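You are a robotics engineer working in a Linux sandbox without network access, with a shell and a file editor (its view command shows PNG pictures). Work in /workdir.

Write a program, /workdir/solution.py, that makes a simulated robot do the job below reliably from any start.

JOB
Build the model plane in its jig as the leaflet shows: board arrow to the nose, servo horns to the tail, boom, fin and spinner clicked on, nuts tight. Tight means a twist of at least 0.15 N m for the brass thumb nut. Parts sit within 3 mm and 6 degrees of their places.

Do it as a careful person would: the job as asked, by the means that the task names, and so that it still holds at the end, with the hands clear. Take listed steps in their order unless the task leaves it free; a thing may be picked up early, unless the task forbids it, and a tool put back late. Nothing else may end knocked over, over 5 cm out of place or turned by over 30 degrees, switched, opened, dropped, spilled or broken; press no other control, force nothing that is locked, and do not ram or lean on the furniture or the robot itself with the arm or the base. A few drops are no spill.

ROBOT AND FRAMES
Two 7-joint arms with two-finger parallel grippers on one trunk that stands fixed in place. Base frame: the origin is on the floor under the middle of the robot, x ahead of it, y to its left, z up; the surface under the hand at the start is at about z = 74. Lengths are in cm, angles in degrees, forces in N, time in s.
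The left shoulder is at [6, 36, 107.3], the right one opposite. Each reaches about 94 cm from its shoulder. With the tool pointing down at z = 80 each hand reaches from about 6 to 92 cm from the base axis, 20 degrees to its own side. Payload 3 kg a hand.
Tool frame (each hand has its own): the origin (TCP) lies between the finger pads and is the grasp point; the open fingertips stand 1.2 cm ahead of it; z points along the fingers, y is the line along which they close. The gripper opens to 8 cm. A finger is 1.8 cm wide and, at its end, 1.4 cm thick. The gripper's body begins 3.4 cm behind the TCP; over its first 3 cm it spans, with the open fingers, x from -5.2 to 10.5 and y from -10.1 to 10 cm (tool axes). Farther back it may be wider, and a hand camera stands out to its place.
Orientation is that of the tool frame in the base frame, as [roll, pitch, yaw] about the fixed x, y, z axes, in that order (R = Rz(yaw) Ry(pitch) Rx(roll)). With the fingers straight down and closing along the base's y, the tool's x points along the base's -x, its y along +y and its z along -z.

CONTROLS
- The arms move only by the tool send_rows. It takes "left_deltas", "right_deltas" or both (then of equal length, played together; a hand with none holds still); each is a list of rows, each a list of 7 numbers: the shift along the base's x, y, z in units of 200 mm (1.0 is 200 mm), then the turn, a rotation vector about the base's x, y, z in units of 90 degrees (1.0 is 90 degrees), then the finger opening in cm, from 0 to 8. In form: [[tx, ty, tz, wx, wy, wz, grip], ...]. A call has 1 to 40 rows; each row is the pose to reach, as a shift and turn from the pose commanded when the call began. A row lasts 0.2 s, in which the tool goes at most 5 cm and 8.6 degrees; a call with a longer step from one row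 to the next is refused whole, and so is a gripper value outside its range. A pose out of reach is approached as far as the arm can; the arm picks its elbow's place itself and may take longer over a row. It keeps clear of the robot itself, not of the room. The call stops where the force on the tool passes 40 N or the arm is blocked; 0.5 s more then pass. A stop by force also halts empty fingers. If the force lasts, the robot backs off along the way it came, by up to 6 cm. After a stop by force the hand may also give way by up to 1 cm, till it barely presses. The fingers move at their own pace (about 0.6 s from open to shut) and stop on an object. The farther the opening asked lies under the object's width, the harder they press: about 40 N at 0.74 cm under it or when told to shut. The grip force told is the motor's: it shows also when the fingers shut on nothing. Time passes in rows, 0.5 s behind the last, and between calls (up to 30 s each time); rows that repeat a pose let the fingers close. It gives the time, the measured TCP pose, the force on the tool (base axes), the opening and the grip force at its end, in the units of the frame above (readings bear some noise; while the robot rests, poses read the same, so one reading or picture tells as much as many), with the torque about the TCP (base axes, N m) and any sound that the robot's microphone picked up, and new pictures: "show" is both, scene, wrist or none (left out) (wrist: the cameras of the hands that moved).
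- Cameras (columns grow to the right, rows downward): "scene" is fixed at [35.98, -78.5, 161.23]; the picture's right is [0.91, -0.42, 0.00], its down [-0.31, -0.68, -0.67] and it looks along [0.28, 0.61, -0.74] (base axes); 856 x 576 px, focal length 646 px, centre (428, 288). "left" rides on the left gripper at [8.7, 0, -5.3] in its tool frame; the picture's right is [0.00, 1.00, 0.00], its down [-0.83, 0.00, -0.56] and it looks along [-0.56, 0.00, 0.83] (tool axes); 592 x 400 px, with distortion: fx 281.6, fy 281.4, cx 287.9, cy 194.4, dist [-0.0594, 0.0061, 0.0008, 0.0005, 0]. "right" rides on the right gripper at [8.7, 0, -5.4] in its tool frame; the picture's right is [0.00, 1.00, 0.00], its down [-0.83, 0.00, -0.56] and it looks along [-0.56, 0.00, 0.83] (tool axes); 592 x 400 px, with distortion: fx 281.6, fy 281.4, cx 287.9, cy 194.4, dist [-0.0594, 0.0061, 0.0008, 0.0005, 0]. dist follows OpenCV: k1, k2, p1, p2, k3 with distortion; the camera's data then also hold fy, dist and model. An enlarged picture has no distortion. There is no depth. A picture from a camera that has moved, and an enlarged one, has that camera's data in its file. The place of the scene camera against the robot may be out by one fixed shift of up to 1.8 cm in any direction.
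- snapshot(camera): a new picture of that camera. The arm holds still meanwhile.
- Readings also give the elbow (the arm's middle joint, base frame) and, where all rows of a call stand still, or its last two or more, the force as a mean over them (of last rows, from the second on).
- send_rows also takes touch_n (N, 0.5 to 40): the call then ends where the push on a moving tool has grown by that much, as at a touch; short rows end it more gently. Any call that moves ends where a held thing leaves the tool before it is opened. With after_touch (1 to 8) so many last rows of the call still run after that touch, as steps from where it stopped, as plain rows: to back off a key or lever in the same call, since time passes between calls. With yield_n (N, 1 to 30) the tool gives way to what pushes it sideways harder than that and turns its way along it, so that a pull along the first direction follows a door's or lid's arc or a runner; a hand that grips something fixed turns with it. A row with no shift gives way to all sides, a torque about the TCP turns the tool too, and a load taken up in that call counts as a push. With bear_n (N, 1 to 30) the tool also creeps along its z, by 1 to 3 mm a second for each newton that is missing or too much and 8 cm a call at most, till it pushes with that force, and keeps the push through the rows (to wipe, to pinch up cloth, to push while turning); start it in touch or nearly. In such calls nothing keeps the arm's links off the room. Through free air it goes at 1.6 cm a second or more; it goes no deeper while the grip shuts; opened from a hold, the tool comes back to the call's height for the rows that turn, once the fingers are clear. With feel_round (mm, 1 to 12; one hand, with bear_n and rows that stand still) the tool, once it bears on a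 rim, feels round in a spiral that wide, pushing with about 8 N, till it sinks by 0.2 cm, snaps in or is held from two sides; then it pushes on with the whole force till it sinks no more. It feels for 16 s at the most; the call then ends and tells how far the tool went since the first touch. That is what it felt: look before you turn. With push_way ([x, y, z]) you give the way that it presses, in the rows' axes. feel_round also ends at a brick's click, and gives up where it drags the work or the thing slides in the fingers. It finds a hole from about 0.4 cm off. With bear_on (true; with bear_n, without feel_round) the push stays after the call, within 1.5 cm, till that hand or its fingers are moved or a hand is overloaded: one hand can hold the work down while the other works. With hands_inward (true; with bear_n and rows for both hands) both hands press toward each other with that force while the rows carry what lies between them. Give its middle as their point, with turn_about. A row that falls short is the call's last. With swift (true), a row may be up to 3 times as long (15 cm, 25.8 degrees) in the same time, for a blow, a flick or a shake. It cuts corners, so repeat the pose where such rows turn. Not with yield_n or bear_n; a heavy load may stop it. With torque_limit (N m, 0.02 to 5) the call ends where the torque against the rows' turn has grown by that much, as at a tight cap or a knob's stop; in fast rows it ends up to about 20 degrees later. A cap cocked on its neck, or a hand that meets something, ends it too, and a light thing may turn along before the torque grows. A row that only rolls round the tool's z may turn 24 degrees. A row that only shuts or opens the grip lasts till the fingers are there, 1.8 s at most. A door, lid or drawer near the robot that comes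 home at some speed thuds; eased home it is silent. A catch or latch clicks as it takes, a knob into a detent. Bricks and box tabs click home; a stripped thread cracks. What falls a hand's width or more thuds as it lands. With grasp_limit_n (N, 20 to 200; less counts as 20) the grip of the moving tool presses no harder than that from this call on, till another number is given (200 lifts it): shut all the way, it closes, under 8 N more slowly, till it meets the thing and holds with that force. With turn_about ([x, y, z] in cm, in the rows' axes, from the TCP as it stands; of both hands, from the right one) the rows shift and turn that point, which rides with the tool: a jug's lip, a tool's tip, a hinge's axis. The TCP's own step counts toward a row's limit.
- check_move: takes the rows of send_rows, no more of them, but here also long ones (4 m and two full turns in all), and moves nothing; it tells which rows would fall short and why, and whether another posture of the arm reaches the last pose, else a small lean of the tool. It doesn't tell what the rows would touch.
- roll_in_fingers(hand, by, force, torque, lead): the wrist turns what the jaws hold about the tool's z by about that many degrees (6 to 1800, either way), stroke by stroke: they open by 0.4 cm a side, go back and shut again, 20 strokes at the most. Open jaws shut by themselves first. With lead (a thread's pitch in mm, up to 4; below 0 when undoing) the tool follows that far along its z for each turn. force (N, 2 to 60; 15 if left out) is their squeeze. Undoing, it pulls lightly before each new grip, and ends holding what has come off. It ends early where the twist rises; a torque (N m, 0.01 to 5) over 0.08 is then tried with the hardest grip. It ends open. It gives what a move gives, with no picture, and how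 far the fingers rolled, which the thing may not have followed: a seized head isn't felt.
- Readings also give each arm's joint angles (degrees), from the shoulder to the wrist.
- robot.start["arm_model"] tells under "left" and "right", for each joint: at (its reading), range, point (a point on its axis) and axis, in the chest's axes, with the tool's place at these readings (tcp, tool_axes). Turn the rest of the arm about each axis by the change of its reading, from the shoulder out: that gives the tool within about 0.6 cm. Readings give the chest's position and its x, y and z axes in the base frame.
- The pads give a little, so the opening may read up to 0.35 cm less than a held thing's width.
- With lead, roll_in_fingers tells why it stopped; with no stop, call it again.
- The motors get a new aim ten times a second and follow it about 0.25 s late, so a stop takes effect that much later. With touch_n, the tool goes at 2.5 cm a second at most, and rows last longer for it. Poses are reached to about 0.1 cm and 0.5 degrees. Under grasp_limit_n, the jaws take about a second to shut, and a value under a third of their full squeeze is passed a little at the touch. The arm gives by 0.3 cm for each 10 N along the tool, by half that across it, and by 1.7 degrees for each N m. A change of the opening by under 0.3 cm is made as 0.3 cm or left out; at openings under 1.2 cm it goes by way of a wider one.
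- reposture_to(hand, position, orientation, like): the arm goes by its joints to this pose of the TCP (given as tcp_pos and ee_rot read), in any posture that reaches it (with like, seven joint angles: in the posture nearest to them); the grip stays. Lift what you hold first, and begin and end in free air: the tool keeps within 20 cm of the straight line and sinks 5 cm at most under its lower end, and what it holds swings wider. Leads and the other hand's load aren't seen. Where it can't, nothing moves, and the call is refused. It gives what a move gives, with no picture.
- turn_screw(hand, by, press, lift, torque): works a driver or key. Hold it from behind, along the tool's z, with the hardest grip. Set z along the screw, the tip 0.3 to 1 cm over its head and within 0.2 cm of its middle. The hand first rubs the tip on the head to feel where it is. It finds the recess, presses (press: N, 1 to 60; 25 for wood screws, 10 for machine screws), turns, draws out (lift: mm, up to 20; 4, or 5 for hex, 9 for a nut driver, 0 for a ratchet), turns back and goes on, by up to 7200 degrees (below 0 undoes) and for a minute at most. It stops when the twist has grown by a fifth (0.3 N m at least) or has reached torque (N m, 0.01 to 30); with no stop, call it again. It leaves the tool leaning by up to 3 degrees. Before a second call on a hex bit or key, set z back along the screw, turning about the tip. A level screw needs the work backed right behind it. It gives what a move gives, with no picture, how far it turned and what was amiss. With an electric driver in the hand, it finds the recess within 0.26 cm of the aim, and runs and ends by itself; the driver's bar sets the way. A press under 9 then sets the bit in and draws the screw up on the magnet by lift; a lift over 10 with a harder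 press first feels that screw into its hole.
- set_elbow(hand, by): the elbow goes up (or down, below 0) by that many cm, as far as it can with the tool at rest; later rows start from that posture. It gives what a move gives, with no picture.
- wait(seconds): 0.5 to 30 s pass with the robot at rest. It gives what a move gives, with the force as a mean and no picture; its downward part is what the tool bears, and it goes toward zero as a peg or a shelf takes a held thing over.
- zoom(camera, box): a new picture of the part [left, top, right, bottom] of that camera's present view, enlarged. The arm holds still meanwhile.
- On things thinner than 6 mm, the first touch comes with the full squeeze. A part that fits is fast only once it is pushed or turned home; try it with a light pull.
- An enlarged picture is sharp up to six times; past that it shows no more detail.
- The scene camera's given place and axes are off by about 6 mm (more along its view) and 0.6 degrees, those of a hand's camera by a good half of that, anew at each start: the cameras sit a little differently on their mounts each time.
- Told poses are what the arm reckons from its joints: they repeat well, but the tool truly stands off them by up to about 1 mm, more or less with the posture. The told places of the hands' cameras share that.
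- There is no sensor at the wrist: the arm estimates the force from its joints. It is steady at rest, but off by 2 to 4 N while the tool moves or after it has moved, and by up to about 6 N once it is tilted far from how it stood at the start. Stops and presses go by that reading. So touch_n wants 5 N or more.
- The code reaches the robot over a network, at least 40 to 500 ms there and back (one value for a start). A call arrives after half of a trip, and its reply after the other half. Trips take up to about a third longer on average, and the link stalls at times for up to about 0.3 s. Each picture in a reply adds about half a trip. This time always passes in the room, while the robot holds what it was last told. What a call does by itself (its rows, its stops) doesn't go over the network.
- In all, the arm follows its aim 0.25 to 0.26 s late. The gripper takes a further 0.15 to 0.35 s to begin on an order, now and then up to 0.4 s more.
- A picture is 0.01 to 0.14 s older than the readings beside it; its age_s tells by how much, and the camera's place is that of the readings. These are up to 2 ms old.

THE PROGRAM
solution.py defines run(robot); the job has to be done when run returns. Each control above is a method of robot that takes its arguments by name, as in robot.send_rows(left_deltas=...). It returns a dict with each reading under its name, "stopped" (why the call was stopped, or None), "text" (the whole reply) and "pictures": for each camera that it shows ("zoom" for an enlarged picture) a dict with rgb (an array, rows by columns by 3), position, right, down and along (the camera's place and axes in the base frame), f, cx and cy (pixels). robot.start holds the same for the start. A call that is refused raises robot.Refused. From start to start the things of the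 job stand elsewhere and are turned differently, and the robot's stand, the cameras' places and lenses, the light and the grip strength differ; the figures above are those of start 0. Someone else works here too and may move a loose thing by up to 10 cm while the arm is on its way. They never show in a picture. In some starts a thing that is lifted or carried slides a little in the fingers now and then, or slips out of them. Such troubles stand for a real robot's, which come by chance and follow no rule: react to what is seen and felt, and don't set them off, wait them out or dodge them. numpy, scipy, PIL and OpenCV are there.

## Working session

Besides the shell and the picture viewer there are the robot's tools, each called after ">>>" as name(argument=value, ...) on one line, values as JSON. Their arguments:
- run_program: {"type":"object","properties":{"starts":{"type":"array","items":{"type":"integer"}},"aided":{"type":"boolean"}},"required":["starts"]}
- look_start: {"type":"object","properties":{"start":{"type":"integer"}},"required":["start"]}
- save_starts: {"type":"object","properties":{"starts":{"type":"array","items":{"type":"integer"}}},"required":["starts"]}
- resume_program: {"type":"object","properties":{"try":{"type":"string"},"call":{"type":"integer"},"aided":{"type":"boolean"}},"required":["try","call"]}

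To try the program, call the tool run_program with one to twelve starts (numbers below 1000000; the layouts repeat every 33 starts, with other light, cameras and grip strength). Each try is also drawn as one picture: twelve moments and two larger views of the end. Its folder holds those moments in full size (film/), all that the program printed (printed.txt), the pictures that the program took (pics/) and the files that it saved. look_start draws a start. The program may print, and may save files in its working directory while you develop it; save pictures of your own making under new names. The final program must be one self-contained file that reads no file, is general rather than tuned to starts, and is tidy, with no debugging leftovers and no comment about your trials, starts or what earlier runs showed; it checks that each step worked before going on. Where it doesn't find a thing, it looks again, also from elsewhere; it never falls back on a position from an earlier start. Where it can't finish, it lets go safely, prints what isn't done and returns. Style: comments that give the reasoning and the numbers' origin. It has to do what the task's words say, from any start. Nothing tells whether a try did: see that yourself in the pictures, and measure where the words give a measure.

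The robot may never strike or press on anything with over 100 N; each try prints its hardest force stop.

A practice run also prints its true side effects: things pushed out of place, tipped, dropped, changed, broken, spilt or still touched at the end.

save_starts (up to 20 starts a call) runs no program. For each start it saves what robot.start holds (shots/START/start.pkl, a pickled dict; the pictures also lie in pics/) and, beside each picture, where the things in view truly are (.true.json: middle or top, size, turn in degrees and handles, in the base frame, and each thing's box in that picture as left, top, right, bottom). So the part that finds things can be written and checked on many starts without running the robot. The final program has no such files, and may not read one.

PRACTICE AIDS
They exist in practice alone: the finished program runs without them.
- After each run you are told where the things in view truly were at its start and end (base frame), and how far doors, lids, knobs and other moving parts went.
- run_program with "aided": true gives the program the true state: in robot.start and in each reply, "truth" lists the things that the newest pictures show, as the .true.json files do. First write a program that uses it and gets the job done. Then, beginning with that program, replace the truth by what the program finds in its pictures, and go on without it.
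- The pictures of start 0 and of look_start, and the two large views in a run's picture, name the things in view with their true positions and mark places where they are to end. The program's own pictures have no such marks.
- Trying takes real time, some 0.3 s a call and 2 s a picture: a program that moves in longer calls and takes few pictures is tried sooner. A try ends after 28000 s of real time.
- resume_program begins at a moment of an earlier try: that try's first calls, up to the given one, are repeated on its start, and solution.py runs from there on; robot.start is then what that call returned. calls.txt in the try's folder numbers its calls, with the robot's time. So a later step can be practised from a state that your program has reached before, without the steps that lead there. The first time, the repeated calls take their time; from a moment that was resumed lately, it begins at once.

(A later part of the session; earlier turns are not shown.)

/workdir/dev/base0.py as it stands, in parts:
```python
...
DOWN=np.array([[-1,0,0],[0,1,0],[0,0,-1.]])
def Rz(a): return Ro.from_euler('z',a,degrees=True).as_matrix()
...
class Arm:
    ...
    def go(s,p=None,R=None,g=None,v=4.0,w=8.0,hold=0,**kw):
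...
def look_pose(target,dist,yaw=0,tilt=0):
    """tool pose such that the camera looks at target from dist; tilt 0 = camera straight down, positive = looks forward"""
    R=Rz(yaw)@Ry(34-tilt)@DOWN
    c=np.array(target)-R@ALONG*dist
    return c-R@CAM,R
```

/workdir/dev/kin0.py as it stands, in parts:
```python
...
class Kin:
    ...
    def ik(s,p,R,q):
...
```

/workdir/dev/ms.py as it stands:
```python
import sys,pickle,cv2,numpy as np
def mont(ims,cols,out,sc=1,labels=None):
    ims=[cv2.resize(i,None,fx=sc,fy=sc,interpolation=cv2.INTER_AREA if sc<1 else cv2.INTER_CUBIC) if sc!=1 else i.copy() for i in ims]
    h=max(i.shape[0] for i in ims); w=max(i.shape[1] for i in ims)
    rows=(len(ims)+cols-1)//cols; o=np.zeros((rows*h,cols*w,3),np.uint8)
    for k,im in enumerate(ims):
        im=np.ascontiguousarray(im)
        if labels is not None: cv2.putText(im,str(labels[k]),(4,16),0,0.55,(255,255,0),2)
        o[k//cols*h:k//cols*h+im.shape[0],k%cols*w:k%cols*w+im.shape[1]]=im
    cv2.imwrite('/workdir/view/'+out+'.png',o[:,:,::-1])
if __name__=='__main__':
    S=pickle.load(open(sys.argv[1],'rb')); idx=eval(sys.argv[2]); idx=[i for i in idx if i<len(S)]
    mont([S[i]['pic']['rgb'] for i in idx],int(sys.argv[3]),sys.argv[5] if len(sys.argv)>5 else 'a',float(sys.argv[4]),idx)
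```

View /workdir/view/a.png

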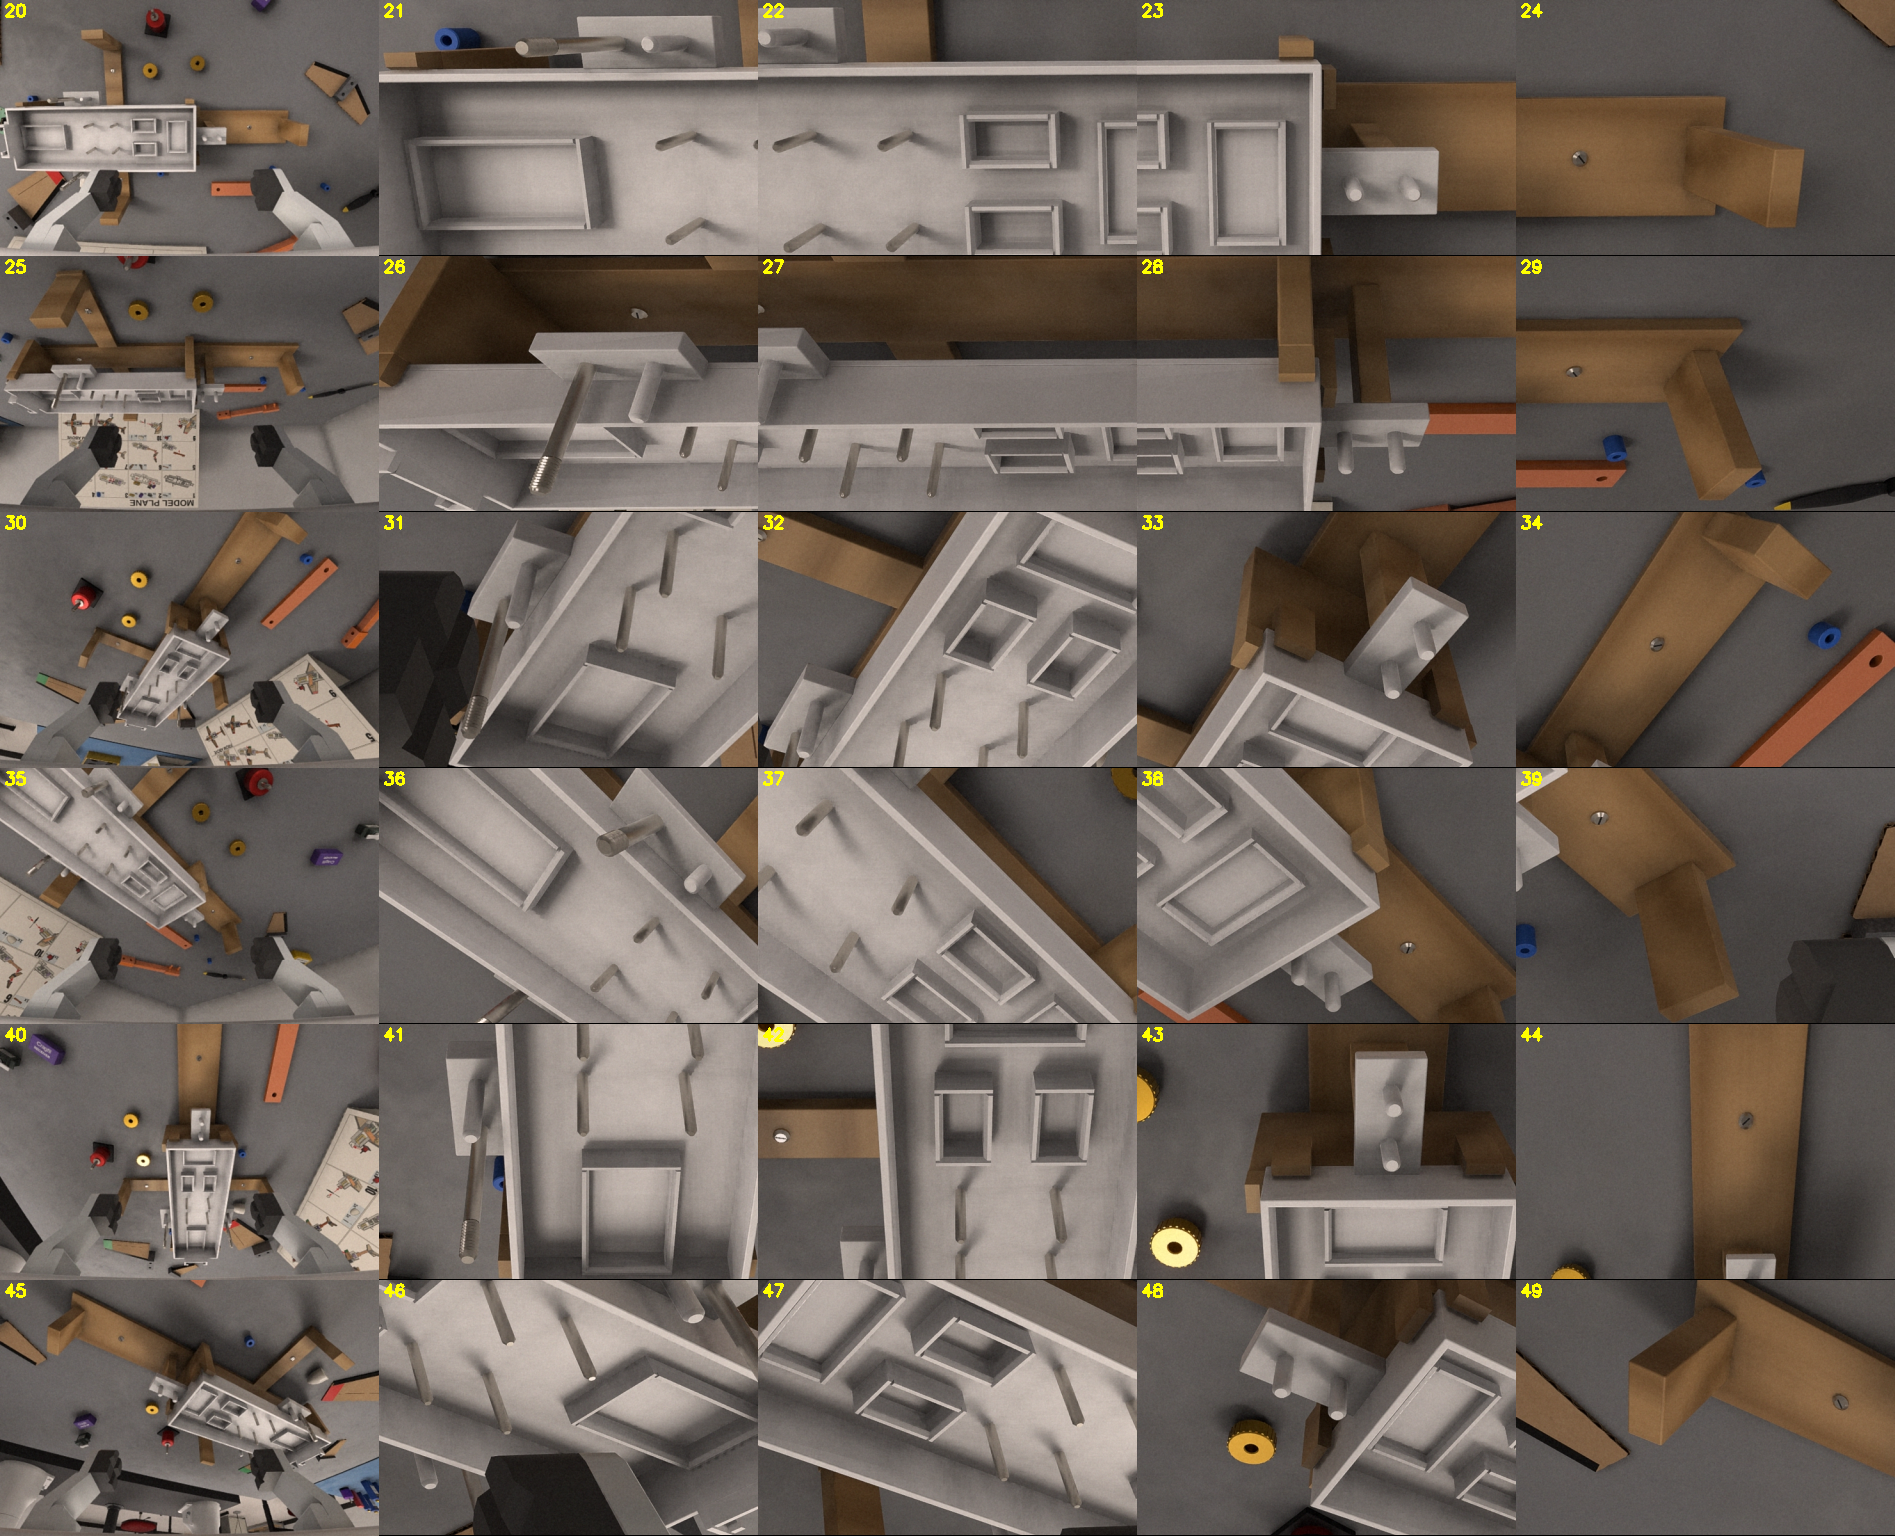

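```bash
cd /workdir; cat > dev/e3.py <<'EOF'
def proj(pic,P):
    d=np.atleast_2d(P)-pic['position']; z=d@pic['along']; x=d@pic['right']/z; y=d@pic['down']/z
    if 'dist' in pic:
        k=pic['dist']; r=x*x+y*y; s=1+k[0]*r+k[1]*r*r; x,y=x*s,y*s
    return np.c_[pic['cx']+pic['f']*x,pic['cy']+pic['f']*y],z
def hit(pic,u,v,z):
    d=pic['along']+pic['right']*(u-pic['cx'])/pic['f']+pic['down']*(v-pic['cy'])/pic['f']; return pic['position']+d*(z-pic['position'][2])/d[2]
SHOTS=[]
def run(robot):
    A={'right':Arm(robot,'right'),'left':Arm(robot,'left')}; K={k:Kin(robot.start,k) for k in A}
    park={'left':[35,50,112],'right':[35,-50,112]}
    T={}
    for t in robot.start['truth']['things']: T.setdefault(t['name'],[]).append(t)
    def view(side,tag,target,dist,yaw,tilt,pts,zmin=93):
        a=A[side]; p,R=look_pose(target,dist,yaw,tilt)
        q,ok=K[side].ik(p,R,np.radians(a.q))
        if not ok or p[2]<zmin-6: print('skip',tag,yaw,tilt,p); return
        a.go([a.p[0],a.p[1],max(a.p[2],97)]) if a.p[2]<96 else 0
        y0=getattr(a,'yaw',0)
        if abs(yaw-y0)>120: a.go(a.p,Rz((yaw-y0)/2)@a.R)
        a.yaw=yaw
        a.go([p[0],p[1],max(p[2],97)],R); o=a.go(p,R,hold=2,show='wrist'); pic=o['pictures'][side]
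        SHOTS.append(dict(tag=tag,side=side,pic=pic,p=a.mp,R=a.mR,q=a.q,truth=o.get('truth')))
        for P,size in pts:
            uv,z=proj(pic,np.array(P,float)); w=max(49.4,size/z[0]*pic['f']/2); h=w*400/592; u,v=uv[0]
            u=np.clip(u,w,592-w); v=np.clip(v,h,400-h)
            o=robot.zoom(camera=side,box=[u-w,v-h,u+w,v+h])
            SHOTS.append(dict(tag=tag,side=side,pic=o['pictures']['zoom'],p=a.mp,R=a.mR,q=a.q,truth=o.get('truth')))
    sc=robot.start['pictures']['scene']
    A['left'].go(park['left'])
    def part(side,tag,c,size,yaws):
        for k,yaw in enumerate(yaws):
            view(side,tag,c,24 if k else 20,yaw,(8,50,50,50)[k],[(c,size)],88)
    if abs(T['red motor'][0]['centre'][0]-41)<1.5:
        C=np.array([67,-1,83.])
        for yaw,tilt in ((0,20),(60,45),(90,20),(90,60),(130,45),(-60,30)):
            view('right','nose',C+[0,-14,0],22,yaw,tilt,[(C+[0,-15,0],10),(C+[0,-6,0],14)])
        part('right','spinner',hit(sc,600,523,75),8,(20,0,100,-80))
        part('right','fin',hit(sc,318,355,75),15,(20,0,100,-80))
        part('right','gwing',T['green-tipped wing'][0]['centre'],22,(20,0,100,-80))
        part('right','rwing',T['red-tipped wing'][0]['centre'],22,(0,0,70,-70))
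        part('right','board',T['controller board'][0]['centre'],10,(20,70,100,0))
        part('right','motor',T['red motor'][0]['centre'],10,(20,0,90,-60))
        part('right','spacer',[46,-27,74.6],4,(20,0,100,-80))
        A['right'].go([45,-35,108],Rz(0)@DOWN); A['right'].go(park['right'],DOWN); A['right'].yaw=0
        part('left','nut',hit(sc,303,243,74.6),6,(0,0,-100,60))
        part('left','servo',[44,25,75.8],8,(0,0,-90,70))
        part('left','tailplane',T['cardboard tailplane'][0]['centre'],20,(0,0,-90,70))
        part('left','battery',T['yellow battery'][0]['centre'],11,(0,0,-90,-40))
        part('left','receiver',T['purple receiver'][0]['centre'],8,(0,0,-60,-30))
    else:
        A['right'].go(park['right'],DOWN)
        C=np.array([63,5,83.])
        for yaw,tilt in ((0,20),(-60,45),(-90,20),(-130,45),(50,30)):
            view('left','fus',C,24,yaw,tilt,[(C+[0,8,0],14),(C+[0,-6,0],14)])
        c=np.array(T['tail boom'][0]['centre'])
        for yaw,tilt in ((0,8),(0,55),(-90,50),(70,50),(-170,50)):
            view('left','boom',c,24,yaw,tilt,[(c,24),(c+[1.3,-7,0],9),(c-[1.3,-7,0],9)],88)
        c=np.array(T['small propeller'][0]['centre'])
        for yaw,tilt in ((0,20),(0,60),(-70,50),(60,50)):
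            view('left','prop',c,24,yaw,tilt,[(c,20),(c,7)],88)
        part('left','bridge',T['wing bridge'][0]['centre'],18,(0,-30,-80,20))
        A['left'].go([50,25,100],DOWN); A['left'].go([55,-10,100],DOWN,g=3,hold=3)
        for k,(yaw,g) in enumerate(((65,3),(-25,3),(-25,8),(-115,0))):
            o=A['left'].go([55,-10,100],Rz(yaw)@DOWN,g=g,hold=5,show='both'); a=A['left']
            SHOTS.append(dict(tag='hand',side='left',pic=o['pictures']['left'],p=a.mp,R=a.mR,q=a.q,gap=a.gap))
            for P,size in ((a.mp+[0,0,12],55),(a.mp+[0,0,2],16)):
                uv,z=proj(sc,P); w=size/z[0]*sc['f']/2; h=w*576/856; u,v=uv[0]
                try:
                    o=robot.zoom(camera='scene',box=[max(0,u-w),max(0,v-h),u+w,v+h]); SHOTS.append(dict(tag='hand',side='scene',pic=o['pictures']['zoom'],p=a.mp,R=a.mR,q=a.q,gap=a.gap))
                except robot.Refused as e: print(e)
    pickle.dump(SHOTS,open('shots.pkl','wb'))
    print([(i,s['tag']) for i,s in enumerate(SHOTS) if i==0 or SHOTS[i-1]['tag']!=s['tag']])
EOF
cat dev/base0.py dev/kin0.py dev/e3.py > solution.py
```

```text
(no output)
```

>>> run_program(starts=[11,10], aided=true)

```text
start 11: the program crashed; ended at 0 s after 0 calls; force stops 0; side effects: none; picture: runs/008_start11/film.png
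truly, at the start (base frame, cm): yellow battery middle [63.7, 32.2, 75.1], turned 72.0 degrees; purple receiver middle [53.1, 4.6, 74.9], turned 4.0 degrees; tail servo middle [46.9, 6.1, 75.8], turned 115.0 degrees; tail servo middle [43.9, 25.4, 75.8], turned -178.0 degrees; blue spacer middle [46.6, 13.7, 74.6], turned 103.0 degrees; blue spacer middle [80.8, 5.0, 74.6], turned 156.0 degrees; blue spacer middle [77.2, -0.1, 74.6], turned 4.0 degrees; blue spacer middle [45.5, -27.0, 74.6], turned -64.0 degrees; controller board middle [75.6, -18.3, 74.5], turned 45.0 degrees; cardboard tailplane middle [49.8, 46.7, 74.6], turned 111.0 degrees; green-tipped wing middle [45.6, -41.5, 75.5], turned -69.0 degrees; red-tipped wing middle [77.1, -36.9, 75.5], turned -16.0 degrees; wing bridge middle [91.0, 25.2, 74.4], turned 0.0 degrees; red motor middle [40.7, -2.7, 76.7], turned 160.0 degrees; small propeller middle [79.9, 18.2, 74.5], turned 98.0 degrees; tail boom middle [69.6, 18.7, 75.9], turned -87.0 degrees
truly, at the end (base frame, cm): yellow battery middle [63.7, 32.2, 75.1], turned 72.0 degrees; purple receiver middle [53.1, 4.6, 74.9], turned 4.0 degrees; tail servo middle [46.9, 6.1, 75.8], turned 115.0 degrees; tail servo middle [43.9, 25.4, 75.8], turned -178.0 degrees; blue spacer middle [46.6, 13.7, 74.6], turned 103.0 degrees; blue spacer middle [80.8, 5.0, 74.6], turned 156.0 degrees; blue spacer middle [77.2, -0.1, 74.6], turned 4.0 degrees; blue spacer middle [45.5, -27.0, 74.6], turned -64.0 degrees; controller board middle [75.6, -18.3, 74.5], turned 45.0 degrees; cardboard tailplane middle [49.8, 46.7, 74.6], turned 111.0 degrees; green-tipped wing middle [45.6, -41.5, 75.5], turned -69.0 degrees; red-tipped wing middle [77.1, -36.9, 75.5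], turned -16.0 degrees; wing bridge middle [91.0, 25.2, 74.4], turned 0.0 degrees; red motor middle [40.7, -2.7, 76.7], turned 160.0 degrees; small propeller middle [79.9, 18.2, 74.5], turned 98.0 degrees; tail boom middle [69.6, 18.7, 75.9], turned -87.0 degrees
Traceback (most recent call last):
  File "solution.py", line 65, in run
    for t in robot.start['truth']['things']: T.setdefault(t['name'],[]).append(t)
             ~~~~~~~~~~~~~~~~~~~~^^^^^^^^^^
TypeError: list indices must be integers or slices, not str

start 10: the program crashed; ended at 0 s after 0 calls; force stops 0; side effects: none; picture: runs/008_start10/film.png
truly, at the start (base frame, cm): yellow battery middle [53.4, 15.1, 75.1], turned 100.0 degrees; purple receiver middle [65.8, 48.4, 74.9], turned -114.0 degrees; tail servo middle [59.7, 41.9, 75.8], turned 88.0 degrees; tail servo middle [66.9, 22.2, 75.8], turned 139.0 degrees; blue spacer middle [55.6, 9.5, 74.6], turned -102.0 degrees; blue spacer middle [39.9, 4.8, 74.6], turned -90.0 degrees; blue spacer middle [56.9, 35.2, 74.6], turned 141.0 degrees; blue spacer middle [56.6, -16.4, 74.6], turned 47.0 degrees; controller board middle [61.3, -23.3, 74.5], turned -173.0 degrees; cardboard tailplane middle [74.0, 58.7, 74.6], turned -115.0 degrees; green-tipped wing middle [33.7, -6.5, 75.5], turned -153.0 degrees; red-tipped wing middle [75.7, -26.5, 75.5], turned -142.0 degrees; wing bridge middle [73.2, 19.7, 74.4], turned -170.0 degrees; red motor middle [51.3, -14.4, 76.7], turned -30.0 degrees; small propeller middle [79.0, 40.1, 74.5], turned 24.0 degrees; tail boom middle [39.9, 27.8, 75.0], turned 101.0 degrees
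truly, at the end (base frame, cm): yellow battery middle [53.4, 15.1, 75.1], turned 100.0 degrees; purple receiver middle [65.8, 48.4, 74.9], turned -114.0 degrees; tail servo middle [59.7, 41.9, 75.8], turned 88.0 degrees; tail servo middle [66.9, 22.2, 75.8], turned 139.0 degrees; blue spacer middle [55.6, 9.5, 74.6], turned -102.0 degrees; blue spacer middle [39.9, 4.8, 74.6], turned -90.0 degrees; blue spacer middle [56.9, 35.2, 74.6], turned 141.0 degrees; blue spacer middle [56.6, -16.4, 74.6], turned 47.0 degrees; controller board middle [61.3, -23.3, 74.5], turned -173.0 degrees; cardboard tailplane middle [74.0, 58.7, 74.6], turned -115.0 degrees; green-tipped wing middle [33.7, -6.5, 75.5], turned -153.0 degrees; red-tipped wing middle [75.7, -26.5, 75.5], turned -142.0 degrees; wing bridge middle [73.2, 19.7, 74.4], turned -170.0 degrees; red motor middle [51.3, -14.4, 76.7], turned -30.0 degrees; small propeller middle [79.0, 40.1, 74.5], turned 24.0 degrees; tail boom middle [39.9, 27.8, 75.0], turned 101.0 degrees
Traceback (most recent call last):
  File "solution.py", line 65, in run
    for t in robot.start['truth']['things']: T.setdefault(t['name'],[]).append(t)
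             ~~~~~~~~~~~~~~~~~~~~^^^^^^^^^^
TypeError: list indices must be integers or slices, not str
```

```bash
cd /workdir; sed -i "s/\['truth'\]\['things'\]/['truth']/" dev/e3.py; cat dev/base0.py dev/kin0.py dev/e3.py > solution.py
```

```text
(no output)
```

>>> run_program(starts=[11,10], aided=true)

```text
start 11: the program ran to its end; ended at 258 s after 176 calls; force stops 3, the hardest at 50 N; side effects: none; picture: runs/009_start11/film.png
truly, at the start (base frame, cm): yellow battery middle [63.7, 32.2, 75.1], turned 72.0 degrees; purple receiver middle [53.1, 4.6, 74.9], turned 4.0 degrees; tail servo middle [46.9, 6.1, 75.8], turned 115.0 degrees; tail servo middle [43.9, 25.4, 75.8], turned -178.0 degrees; blue spacer middle [46.6, 13.7, 74.6], turned 103.0 degrees; blue spacer middle [80.8, 5.0, 74.6], turned 156.0 degrees; blue spacer middle [77.2, -0.1, 74.6], turned 4.0 degrees; blue spacer middle [45.5, -27.0, 74.6], turned -64.0 degrees; controller board middle [75.6, -18.3, 74.5], turned 45.0 degrees; cardboard tailplane middle [49.8, 46.7, 74.6], turned 111.0 degrees; green-tipped wing middle [45.6, -41.5, 75.5], turned -69.0 degrees; red-tipped wing middle [77.1, -36.9, 75.5], turned -16.0 degrees; wing bridge middle [91.0, 25.2, 74.4], turned 0.0 degrees; red motor middle [40.7, -2.7, 76.7], turned 160.0 degrees; small propeller middle [79.9, 18.2, 74.5], turned 98.0 degrees; tail boom middle [69.6, 18.7, 75.9], turned -87.0 degrees
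truly, at the end (base frame, cm): yellow battery middle [63.7, 32.2, 75.1], turned 72.0 degrees; purple receiver middle [53.1, 4.6, 74.9], turned 4.0 degrees; tail servo middle [46.9, 6.1, 75.8], turned 115.0 degrees; tail servo middle [43.9, 25.4, 75.8], turned -178.0 degrees; blue spacer middle [46.6, 13.7, 74.6], turned 103.0 degrees; blue spacer middle [80.8, 5.0, 74.6], turned 156.0 degrees; blue spacer middle [77.2, -0.1, 74.6], turned 4.0 degrees; blue spacer middle [45.5, -27.0, 74.6], turned -64.0 degrees; controller board middle [75.6, -18.3, 74.5], turned 45.0 degrees; cardboard tailplane middle [49.8, 46.7, 74.6], turned 111.0 degrees; green-tipped wing middle [45.6, -41.5, 75.5], turned -69.0 degrees; red-tipped wing middle [77.1, -36.9, 75.5], turned -16.0 degrees; wing bridge middle [91.0, 25.2, 74.4], turned 0.0 degrees; red motor middle [40.7, -2.7, 76.7], turned 160.0 degrees; small propeller middle [79.9, 18.2, 74.5], turned 98.0 degrees; tail boom middle [69.6, 18.7, 75.9], turned -87.0 degrees
skip nose -60 30 [ 65.64643102 -12.65554975  96.18094853]
skip fin 0 50 [ 28.15815121 -15.60690384  87.74712493]
skip fin -80 50 [35.25337205 -7.15114891 87.74712493]
skip gwing 0 50 [ 37.01380142 -41.5         88.24712493]
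STOP stopped in row 5 (left hand): the force on the tool passed its limit at 40 N (the readings are from after the stop); the commanded pose is now the measured one
skip gwing -80 50 [ 44.10902226 -33.04424507  88.24712493]
skip rwing 0 8 [ 79.80660884 -36.9         86.75230059]
skip board 20 8 [ 78.14338036 -17.37428526  85.75230059]
skip motor -60 50 [36.40690071  4.73586609 89.44712493]
skip nut 0 50 [27.93312208 14.92181128 87.34712493]
skip nut 60 50 [32.22622138  7.48594519 87.34712493]
skip servo 0 50 [35.41380142 25.         88.54712493]
skip servo 70 50 [41.06334713 16.93161255 88.54712493]
STOP stopped in row 7 (left hand): the force on the tool passed its limit at 50 N (the readings are from after the stop); the commanded pose is now the measured one
STOP stopped in row 2 (left hand): the force on the tool passed its limit at 40 N (the readings are from after the stop); the commanded pose is now the measured one
[(0, 'nose'), (15, 'spinner'), (23, 'fin'), (27, 'gwing'), (31, 'rwing'), (37, 'board'), (43, 'motor'), (49, 'spacer'), (57, 'nut'), (61, 'servo'), (65, 'tailplane'), (73, 'battery'), (81, 'receiver')]

start 10: the program ran to its end; ended at 120 s after 88 calls; force stops 0; side effects: none; picture: runs/009_start10/film.png
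truly, at the start (base frame, cm): yellow battery middle [53.4, 15.1, 75.1], turned 100.0 degrees; purple receiver middle [65.8, 48.4, 74.9], turned -114.0 degrees; tail servo middle [59.7, 41.9, 75.8], turned 88.0 degrees; tail servo middle [66.9, 22.2, 75.8], turned 139.0 degrees; blue spacer middle [55.6, 9.5, 74.6], turned -102.0 degrees; blue spacer middle [39.9, 4.8, 74.6], turned -90.0 degrees; blue spacer middle [56.9, 35.2, 74.6], turned 141.0 degrees; blue spacer middle [56.6, -16.4, 74.6], turned 47.0 degrees; controller board middle [61.3, -23.3, 74.5], turned -173.0 degrees; cardboard tailplane middle [74.0, 58.7, 74.6], turned -115.0 degrees; green-tipped wing middle [33.7, -6.5, 75.5], turned -153.0 degrees; red-tipped wing middle [75.7, -26.5, 75.5], turned -142.0 degrees; wing bridge middle [73.2, 19.7, 74.4], turned -170.0 degrees; red motor middle [51.3, -14.4, 76.7], turned -30.0 degrees; small propeller middle [79.0, 40.1, 74.5], turned 24.0 degrees; tail boom middle [39.9, 27.8, 75.0], turned 101.0 degrees
truly, at the end (base frame, cm): yellow battery middle [53.4, 15.1, 75.1], turned 100.0 degrees; purple receiver middle [65.8, 48.4, 74.9], turned -114.0 degrees; tail servo middle [59.7, 41.9, 75.8], turned 88.0 degrees; blue spacer middle [55.6, 9.5, 74.6], turned -102.0 degrees; blue spacer middle [39.9, 4.8, 74.6], turned -90.0 degrees; blue spacer middle [56.9, 35.2, 74.6], turned 141.0 degrees; blue spacer middle [56.6, -16.4, 74.6], turned 47.0 degrees; controller board middle [61.3, -23.3, 74.5], turned -173.0 degrees; cardboard tailplane middle [74.0, 58.7, 74.6], turned -115.0 degrees; green-tipped wing middle [33.7, -6.5, 75.5], turned -153.0 degrees; red-tipped wing middle [75.7, -26.5, 75.5], turned -142.0 degrees; red motor middle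 [51.3, -14.4, 76.7], turned -30.0 degrees; small propeller middle [79.0, 40.1, 74.5], turned 24.0 degrees; tail boom middle [39.9, 27.8, 75.0], turned 101.0 degrees; cardboard fin middle [58.3, -33.8, 74.6], turned -77.0 degrees; brass thumb nut middle [32.6, 30.1, 74.6], turned 174.0 degrees
skip boom 0 55 [30.23548936 27.8        86.95028175]
skip boom 70 50 [36.96334713 19.73161255 87.74712493]
skip bridge 0 8 [75.90660884 19.7        85.65230059]
[(0, 'fus'), (15, 'boom'), (27, 'prop'), (39, 'bridge'), (45, 'hand')]
```

View /workdir/runs/009_start11/film.png

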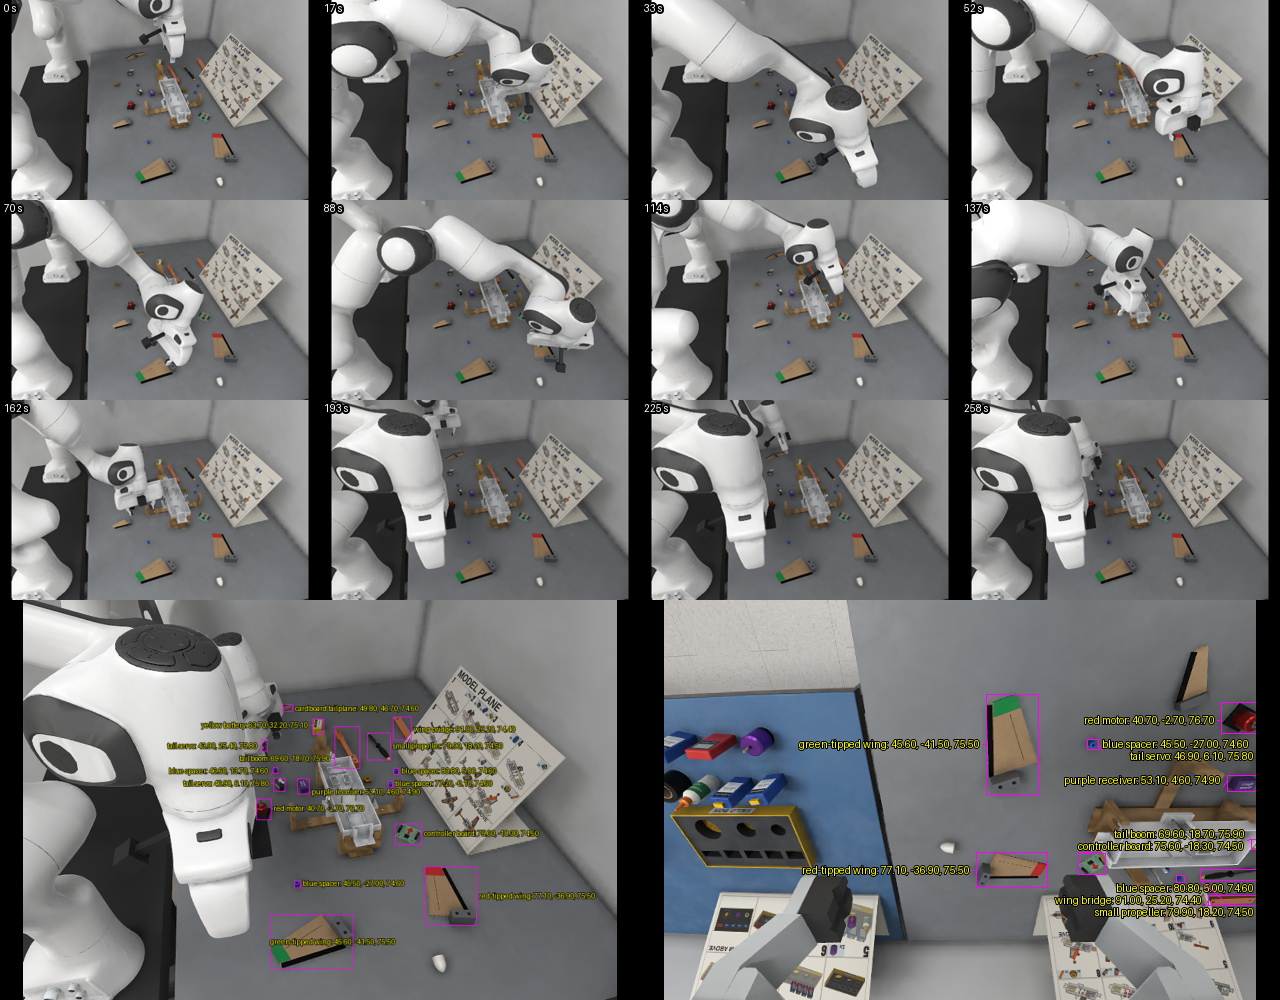

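```bash
cd /workdir; awk '{printf "%s:%s:%s  ",$1,$2,substr($4,1,4)}' runs/009_start11/calls.txt; python3 - <<'EOF'
import pickle,numpy as np
S=pickle.load(open('runs/009_start11/shots.pkl','rb'))
for i,s in enumerate(S):
    if 'dist' in s['pic']: print(i,s['tag'],s['side'],s['p'],s['q'])
EOF
python3 dev/ms.py runs/009_start11/shots.pkl "[1,4,7,10,13,2]+list(range(16,49,2))+[50,52]" 5 0.66
```

```text
1:2.6:send  2:4.3:send  3:5.5:send  4:5.7:zoom  5:6.0:zoom  6:8.5:send  7:9.7:send  8:10.0:zoom  9:10.2:zoom  10:11.1:send  11:12.8:send  12:14.1:send  13:14.3:zoom  14:14.5:zoom  15:16.6:send  16:17.8:send  17:18.0:zoom  18:18.2:zoom  19:19.2:send  20:21.1:send  21:22.3:send  22:22.5:zoom  23:22.8:zoom  24:23.7:send  25:27.4:send  26:29.1:send  27:29.3:zoom  28:30.7:send  29:32.6:send  30:34.2:send  31:34.4:zoom  32:35.8:send  33:39.2:send  34:40.9:send  35:41.1:zoom  36:42.4:send  37:45.6:send  38:48.7:send  39:50.4:send  40:50.6:zoom  41:51.9:send  42:55.4:send  43:57.0:send  44:57.3:zoom  45:58.6:send  46:61.7:send  47:63.3:send  48:63.5:zoom  49:64.9:send  50:68.0:send  51:69.6:send  52:69.9:zoom  53:71.2:send  54:74.3:send  55:76.1:send  56:76.3:zoom  57:77.8:send  58:81.1:send  59:82.7:send  60:82.9:zoom  61:84.3:send  62:86.7:send  63:88.4:send  64:88.6:zoom  65:89.9:send  66:92.4:send  67:94.8:send  68:96.5:send  69:96.8:zoom  70:98.1:send  71:100.7:send  72:103.1:send  73:104.8:send  74:105.0:zoom  75:106.3:send  76:107.8:send  77:109.5:send  78:109.7:zoom  79:111.0:send  80:114.3:send  81:115.9:send  82:116.1:zoom  83:117.5:send  84:119.8:send  85:121.4:send  86:121.7:zoom  87:123.0:send  88:125.1:send  89:126.6:send  90:126.8:zoom  91:128.0:send  92:131.0:send  93:132.5:send  94:132.7:zoom  95:133.9:send  96:136.8:send  97:138.4:send  98:138.7:zoom  99:140.0:send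  100:141.9:send  101:143.8:send  102:144.0:zoom  103:146.1:send  104:150.1:send  105:151.8:send  106:152.0:zoom  107:153.3:send  108:156.4:send  109:159.7:send  110:161.7:send  111:161.9:zoom  112:164.9:send  113:166.7:send  114:169.4:send  115:171.1:send  116:171.3:zoom  117:172.7:send  118:176.1:send  119:177.8:send  120:178.0:zoom  121:179.5:send  122:183.0:send  123:184.7:send  124:184.9:zoom  125:186.2:send  126:189.6:send  127:191.2:send  128:191.4:zoom  129:192.8:send  130:196.1:send  131:197.7:send  132:198.0:zoom  133:199.3:send  134:201.2:send  135:202.8:send  136:203.1:zoom  137:204.5:send  138:206.4:send  139:207.4:send  140:207.6:zoom  141:210.5:send  142:212.0:send  143:213.7:send  144:213.9:zoom  145:215.2:send  146:218.2:send  147:219.9:send  148:220.1:zoom  149:221.4:send  150:223.3:send  151:225.0:send  152:225.2:zoom  153:226.6:send  154:229.6:send  155:231.3:send  156:231.5:zoom  157:232.9:send  158:234.9:send  159:236.6:send  160:236.8:zoom  161:238.2:send  162:240.7:send  163:242.3:send  164:242.5:zoom  165:243.8:send  166:245.7:send  167:247.4:send  168:247.6:zoom  169:248.9:send  170:251.4:send  171:253.1:send  172:253.5:zoom  173:254.8:send  174:256.3:send  175:257.9:send  176:258.1:zoom  0 nose right [ 66.59 -15.02  96.45] [15.7, 29.9, 2.7, 90.1, 3.1, 73.2, 16.8]
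3 nose right [ 63.99 -20.18  95.02] [3.0, 14.7, 11.4, 120.9, 7.8, 37.4, -52.1]
6 nose right [ 66.99 -15.37  96.42] [13.2, 26.0, 10.1, 98.1, -19.4, 63.4, -57.4]
9 nose right [ 66.93 -23.99  93.  ] [-13.4, 23.1, 20.9, 112.9, 25.2, 45.5, -102.1]
12 nose right [ 70.87 -19.61  95.01] [-5.1, 32.5, 20.5, 92.2, -1.2, 62.2, -116.4]
15 spinner right [ 73.09 -51.88  86.25] [-4.8, 55.4, -8.1, 62.4, -6.4, 85.0, -29.1]
17 spinner right [ 61.99 -52.88  87.75] [-12.3, 19.2, -3.4, 130.1, 19.4, 16.3, -33.4]
19 spinner right [ 72.04 -61.32  87.77] [-26.7, 46.0, 3.6, 77.2, 11.5, 66.2, -129.4]
21 spinner right [ 69.07 -44.4   87.74] [30.1, 34.5, -37.0, 111.2, 6.8, 37.2, 73.3]
23 fin right [ 39.23 -14.68  86.2 ] [53.8, 10.4, -22.6, 138.8, 10.2, 57.7, 3.2]
25 fin right [ 38.15 -24.08  87.74] [69.4, -19.8, -60.8, 167.5, -3.2, 22.4, -86.8]
27 gwing right [ 48.11 -40.58  86.78] [35.7, 15.0, -38.1, 134.8, -0.8, 57.3, -22.8]
29 gwing right [ 47.1  -49.96  88.19] [47.3, 14.0, -68.8, 141.8, 36.7, 48.7, -150.5]
31 rwing right [ 68.53 -36.89  88.22] [48.3, 35.7, -48.6, 118.7, 54.0, 29.4, -37.2]
33 rwing right [ 74.1  -44.97  88.28] [19.4, 42.6, -36.5, 94.1, 48.9, 57.2, -109.0]
35 rwing right [ 74.14 -28.82  88.27] [60.7, 62.9, -65.9, 95.2, 48.4, 55.9, 54.2]
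37 board right [ 72.63 -26.42  87.22] [36.7, 39.4, -35.1, 101.5, 50.8, 48.2, -96.6]
39 board right [ 77.06 -26.8   87.25] [26.1, 48.5, -30.0, 81.3, 43.3, 63.7, -118.1]
41 board right [ 66.95 -18.29  87.22] [66.6, 39.9, -49.5, 116.6, 50.0, 28.4, -14.9]
43 motor right [43.21 -1.78 87.97] [88.8, 34.6, -53.3, 114.8, 34.6, 75.0, -3.8]
45 motor right [32.1  -2.75 89.52] [96.5, -4.9, -46.1, 155.3, -42.9, 23.5, 89.5]
47 motor right [ 40.63 -11.3   89.49] [113.1, -46.9, -93.2, 151.9, -62.1, 35.9, -18.4]
49 spacer right [ 48.49 -26.1   85.87] [129.2, -37.0, -114.1, 128.1, -36.2, 70.3, 21.5]
51 spacer right [ 37.35 -27.02  87.35] [45.6, -14.9, -45.4, 171.0, -74.0, 10.8, 72.0]
53 spacer right [ 47.43 -35.43  87.35] [82.7, -60.1, -95.8, 146.3, -60.6, 54.4, -64.1]
55 spacer right [ 44.51 -18.57  87.4 ] [-74.6, -12.3, 104.8, 148.9, -5.8, 33.5, 115.3]
57 nut left [39.15 14.88 85.93] [12.6, 8.9, 15.4, 141.4, 11.9, 53.7, 19.2]
59 nut left [37.95 23.33 87.37] [34.5, -10.4, -15.2, 166.2, 33.3, 24.5, -110.9]
61 servo left [46.66 24.95 87.04] [8.3, 11.8, 4.9, 133.9, 5.2, 59.8, 9.6]
63 servo left [43.98 33.58 88.62] [19.4, -6.7, -19.0, 158.6, 27.8, 30.5, -114.0]
65 tailplane left [52.49 46.7  85.91] [-0.9, 21.1, -10.6, 122.1, -1.5, 62.8, -10.6]
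67 tailplane left [41.21 46.65 87.37] [16.1, -8.4, -34.1, 171.0, 7.4, 0.7, -25.7]
69 tailplane left [45.01 49.88 96.71] [13.4, -21.2, -38.2, 157.3, -0.2, 31.1, -63.8]
71 tailplane left [46.75 38.53 87.32] [-30.0, -1.3, 26.6, 156.3, -39.1, 22.7, 102.4]
73 battery left [66.32 32.19 86.35] [-11.7, 41.2, 18.4, 89.0, -9.6, 77.9, 9.4]
75 battery left [55.01 32.14 87.83] [-15.5, 8.4, 16.9, 148.6, -18.8, 7.8, 19.1]
77 battery left [63.64 40.73 87.88] [-23.6, 23.1, 16.3, 119.0, 13.8, 42.4, -109.3]
79 battery left [57.04 37.63 87.87] [-19.5, 10.7, 17.7, 141.9, 26.8, 17.9, -67.6]
81 receiver left [55.68  4.57 86.11] [5.8, 38.0, 26.4, 98.6, -2.9, 69.1, 31.9]
83 receiver left [44.44  4.57 87.58] [8.3, 10.6, 28.3, 143.1, -45.5, 19.6, 77.5]
85 receiver left [48.75 12.   87.61] [16.9, 8.3, 14.0, 146.7, 29.3, 13.1, -57.7]
87 receiver left [45.59  8.86 87.64] [11.7, 7.4, 19.4, 150.8, -19.4, 6.6, 19.3]
```

View /workdir/view/a.png

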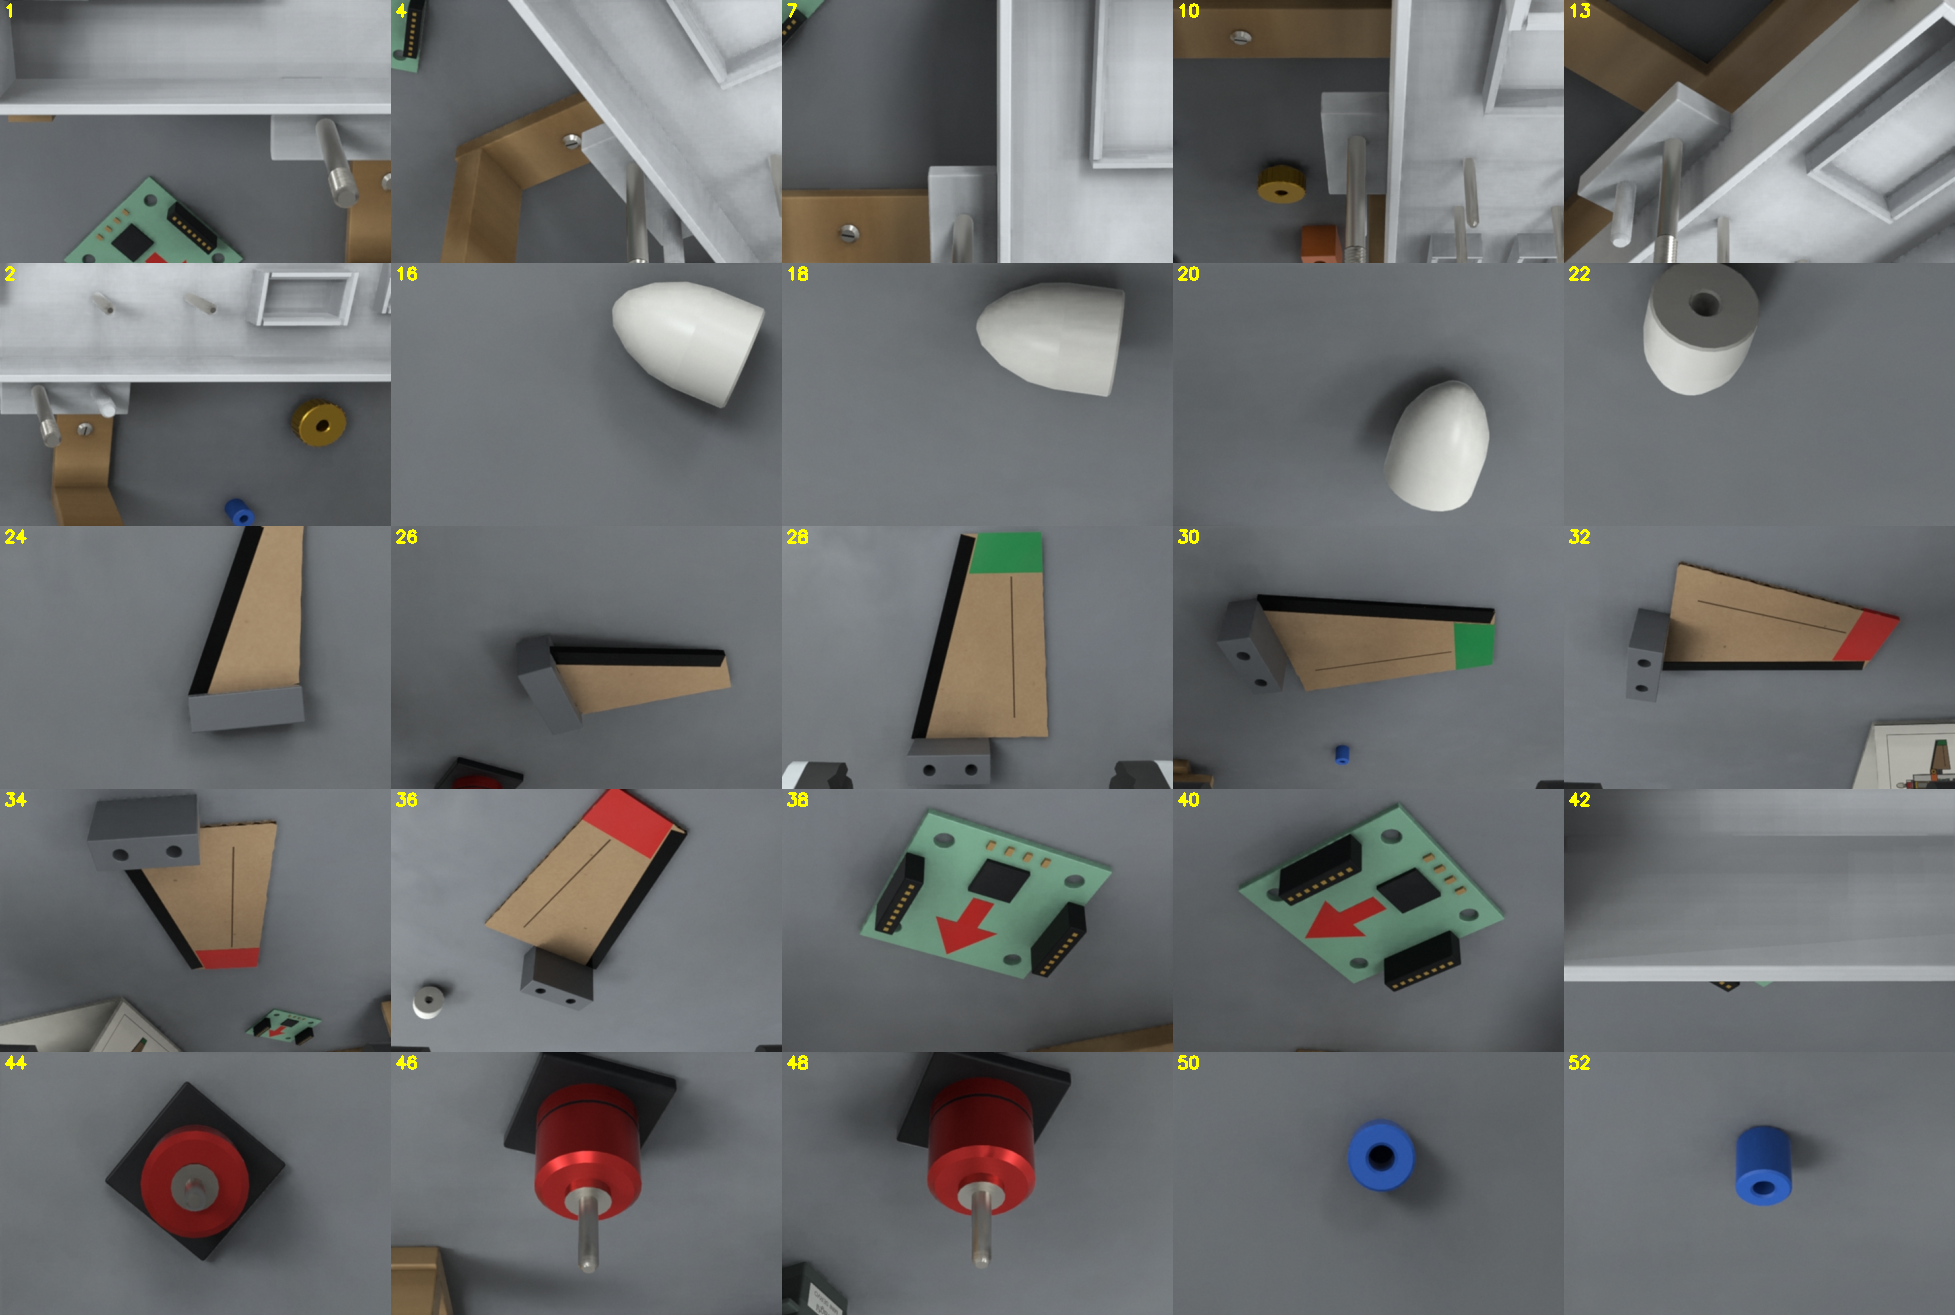

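```bash
cd /workdir; cat runs/009_start11/printed.txt | head -20; cat > dev/e4.py <<'EOF'
def run(robot):
    print(robot.start['text']); print([k for k in robot.start])
    o=robot.wait(seconds=0.5); print(o['text'])
    robot.snapshot(camera='scene'); robot.snapshot(camera='left'); robot.snapshot(camera='right')
EOF
cat dev/base0.py dev/e4.py > solution.py; python3 dev/ms.py runs/009_start11/shots.pkl "[0,3,6,9,12]+list(range(58,89,2))" 5 0.66
```

```text
skip nose -60 30 [ 65.64643102 -12.65554975  96.18094853]
skip fin 0 50 [ 28.15815121 -15.60690384  87.74712493]
skip fin -80 50 [35.25337205 -7.15114891 87.74712493]
skip gwing 0 50 [ 37.01380142 -41.5         88.24712493]
STOP stopped in row 5 (left hand): the force on the tool passed its limit at 40 N (the readings are from after the stop); the commanded pose is now the measured one
skip gwing -80 50 [ 44.10902226 -33.04424507  88.24712493]
skip rwing 0 8 [ 79.80660884 -36.9         86.75230059]
skip board 20 8 [ 78.14338036 -17.37428526  85.75230059]
skip motor -60 50 [36.40690071  4.73586609 89.44712493]
skip nut 0 50 [27.93312208 14.92181128 87.34712493]
skip nut 60 50 [32.22622138  7.48594519 87.34712493]
skip servo 0 50 [35.41380142 25.         88.54712493]
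skip servo 70 50 [41.06334713 16.93161255 88.54712493]
STOP stopped in row 7 (left hand): the force on the tool passed its limit at 50 N (the readings are from after the stop); the commanded pose is now the measured one
STOP stopped in row 2 (left hand): the force on the tool passed its limit at 40 N (the readings are from after the stop); the commanded pose is now the measured one
[(0, 'nose'), (15, 'spinner'), (23, 'fin'), (27, 'gwing'), (31, 'rwing'), (37, 'board'), (43, 'motor'), (49, 'spacer'), (57, 'nut'), (61, 'servo'), (65, 'tailplane'), (73, 'battery'), (81, 'receiver')]
```

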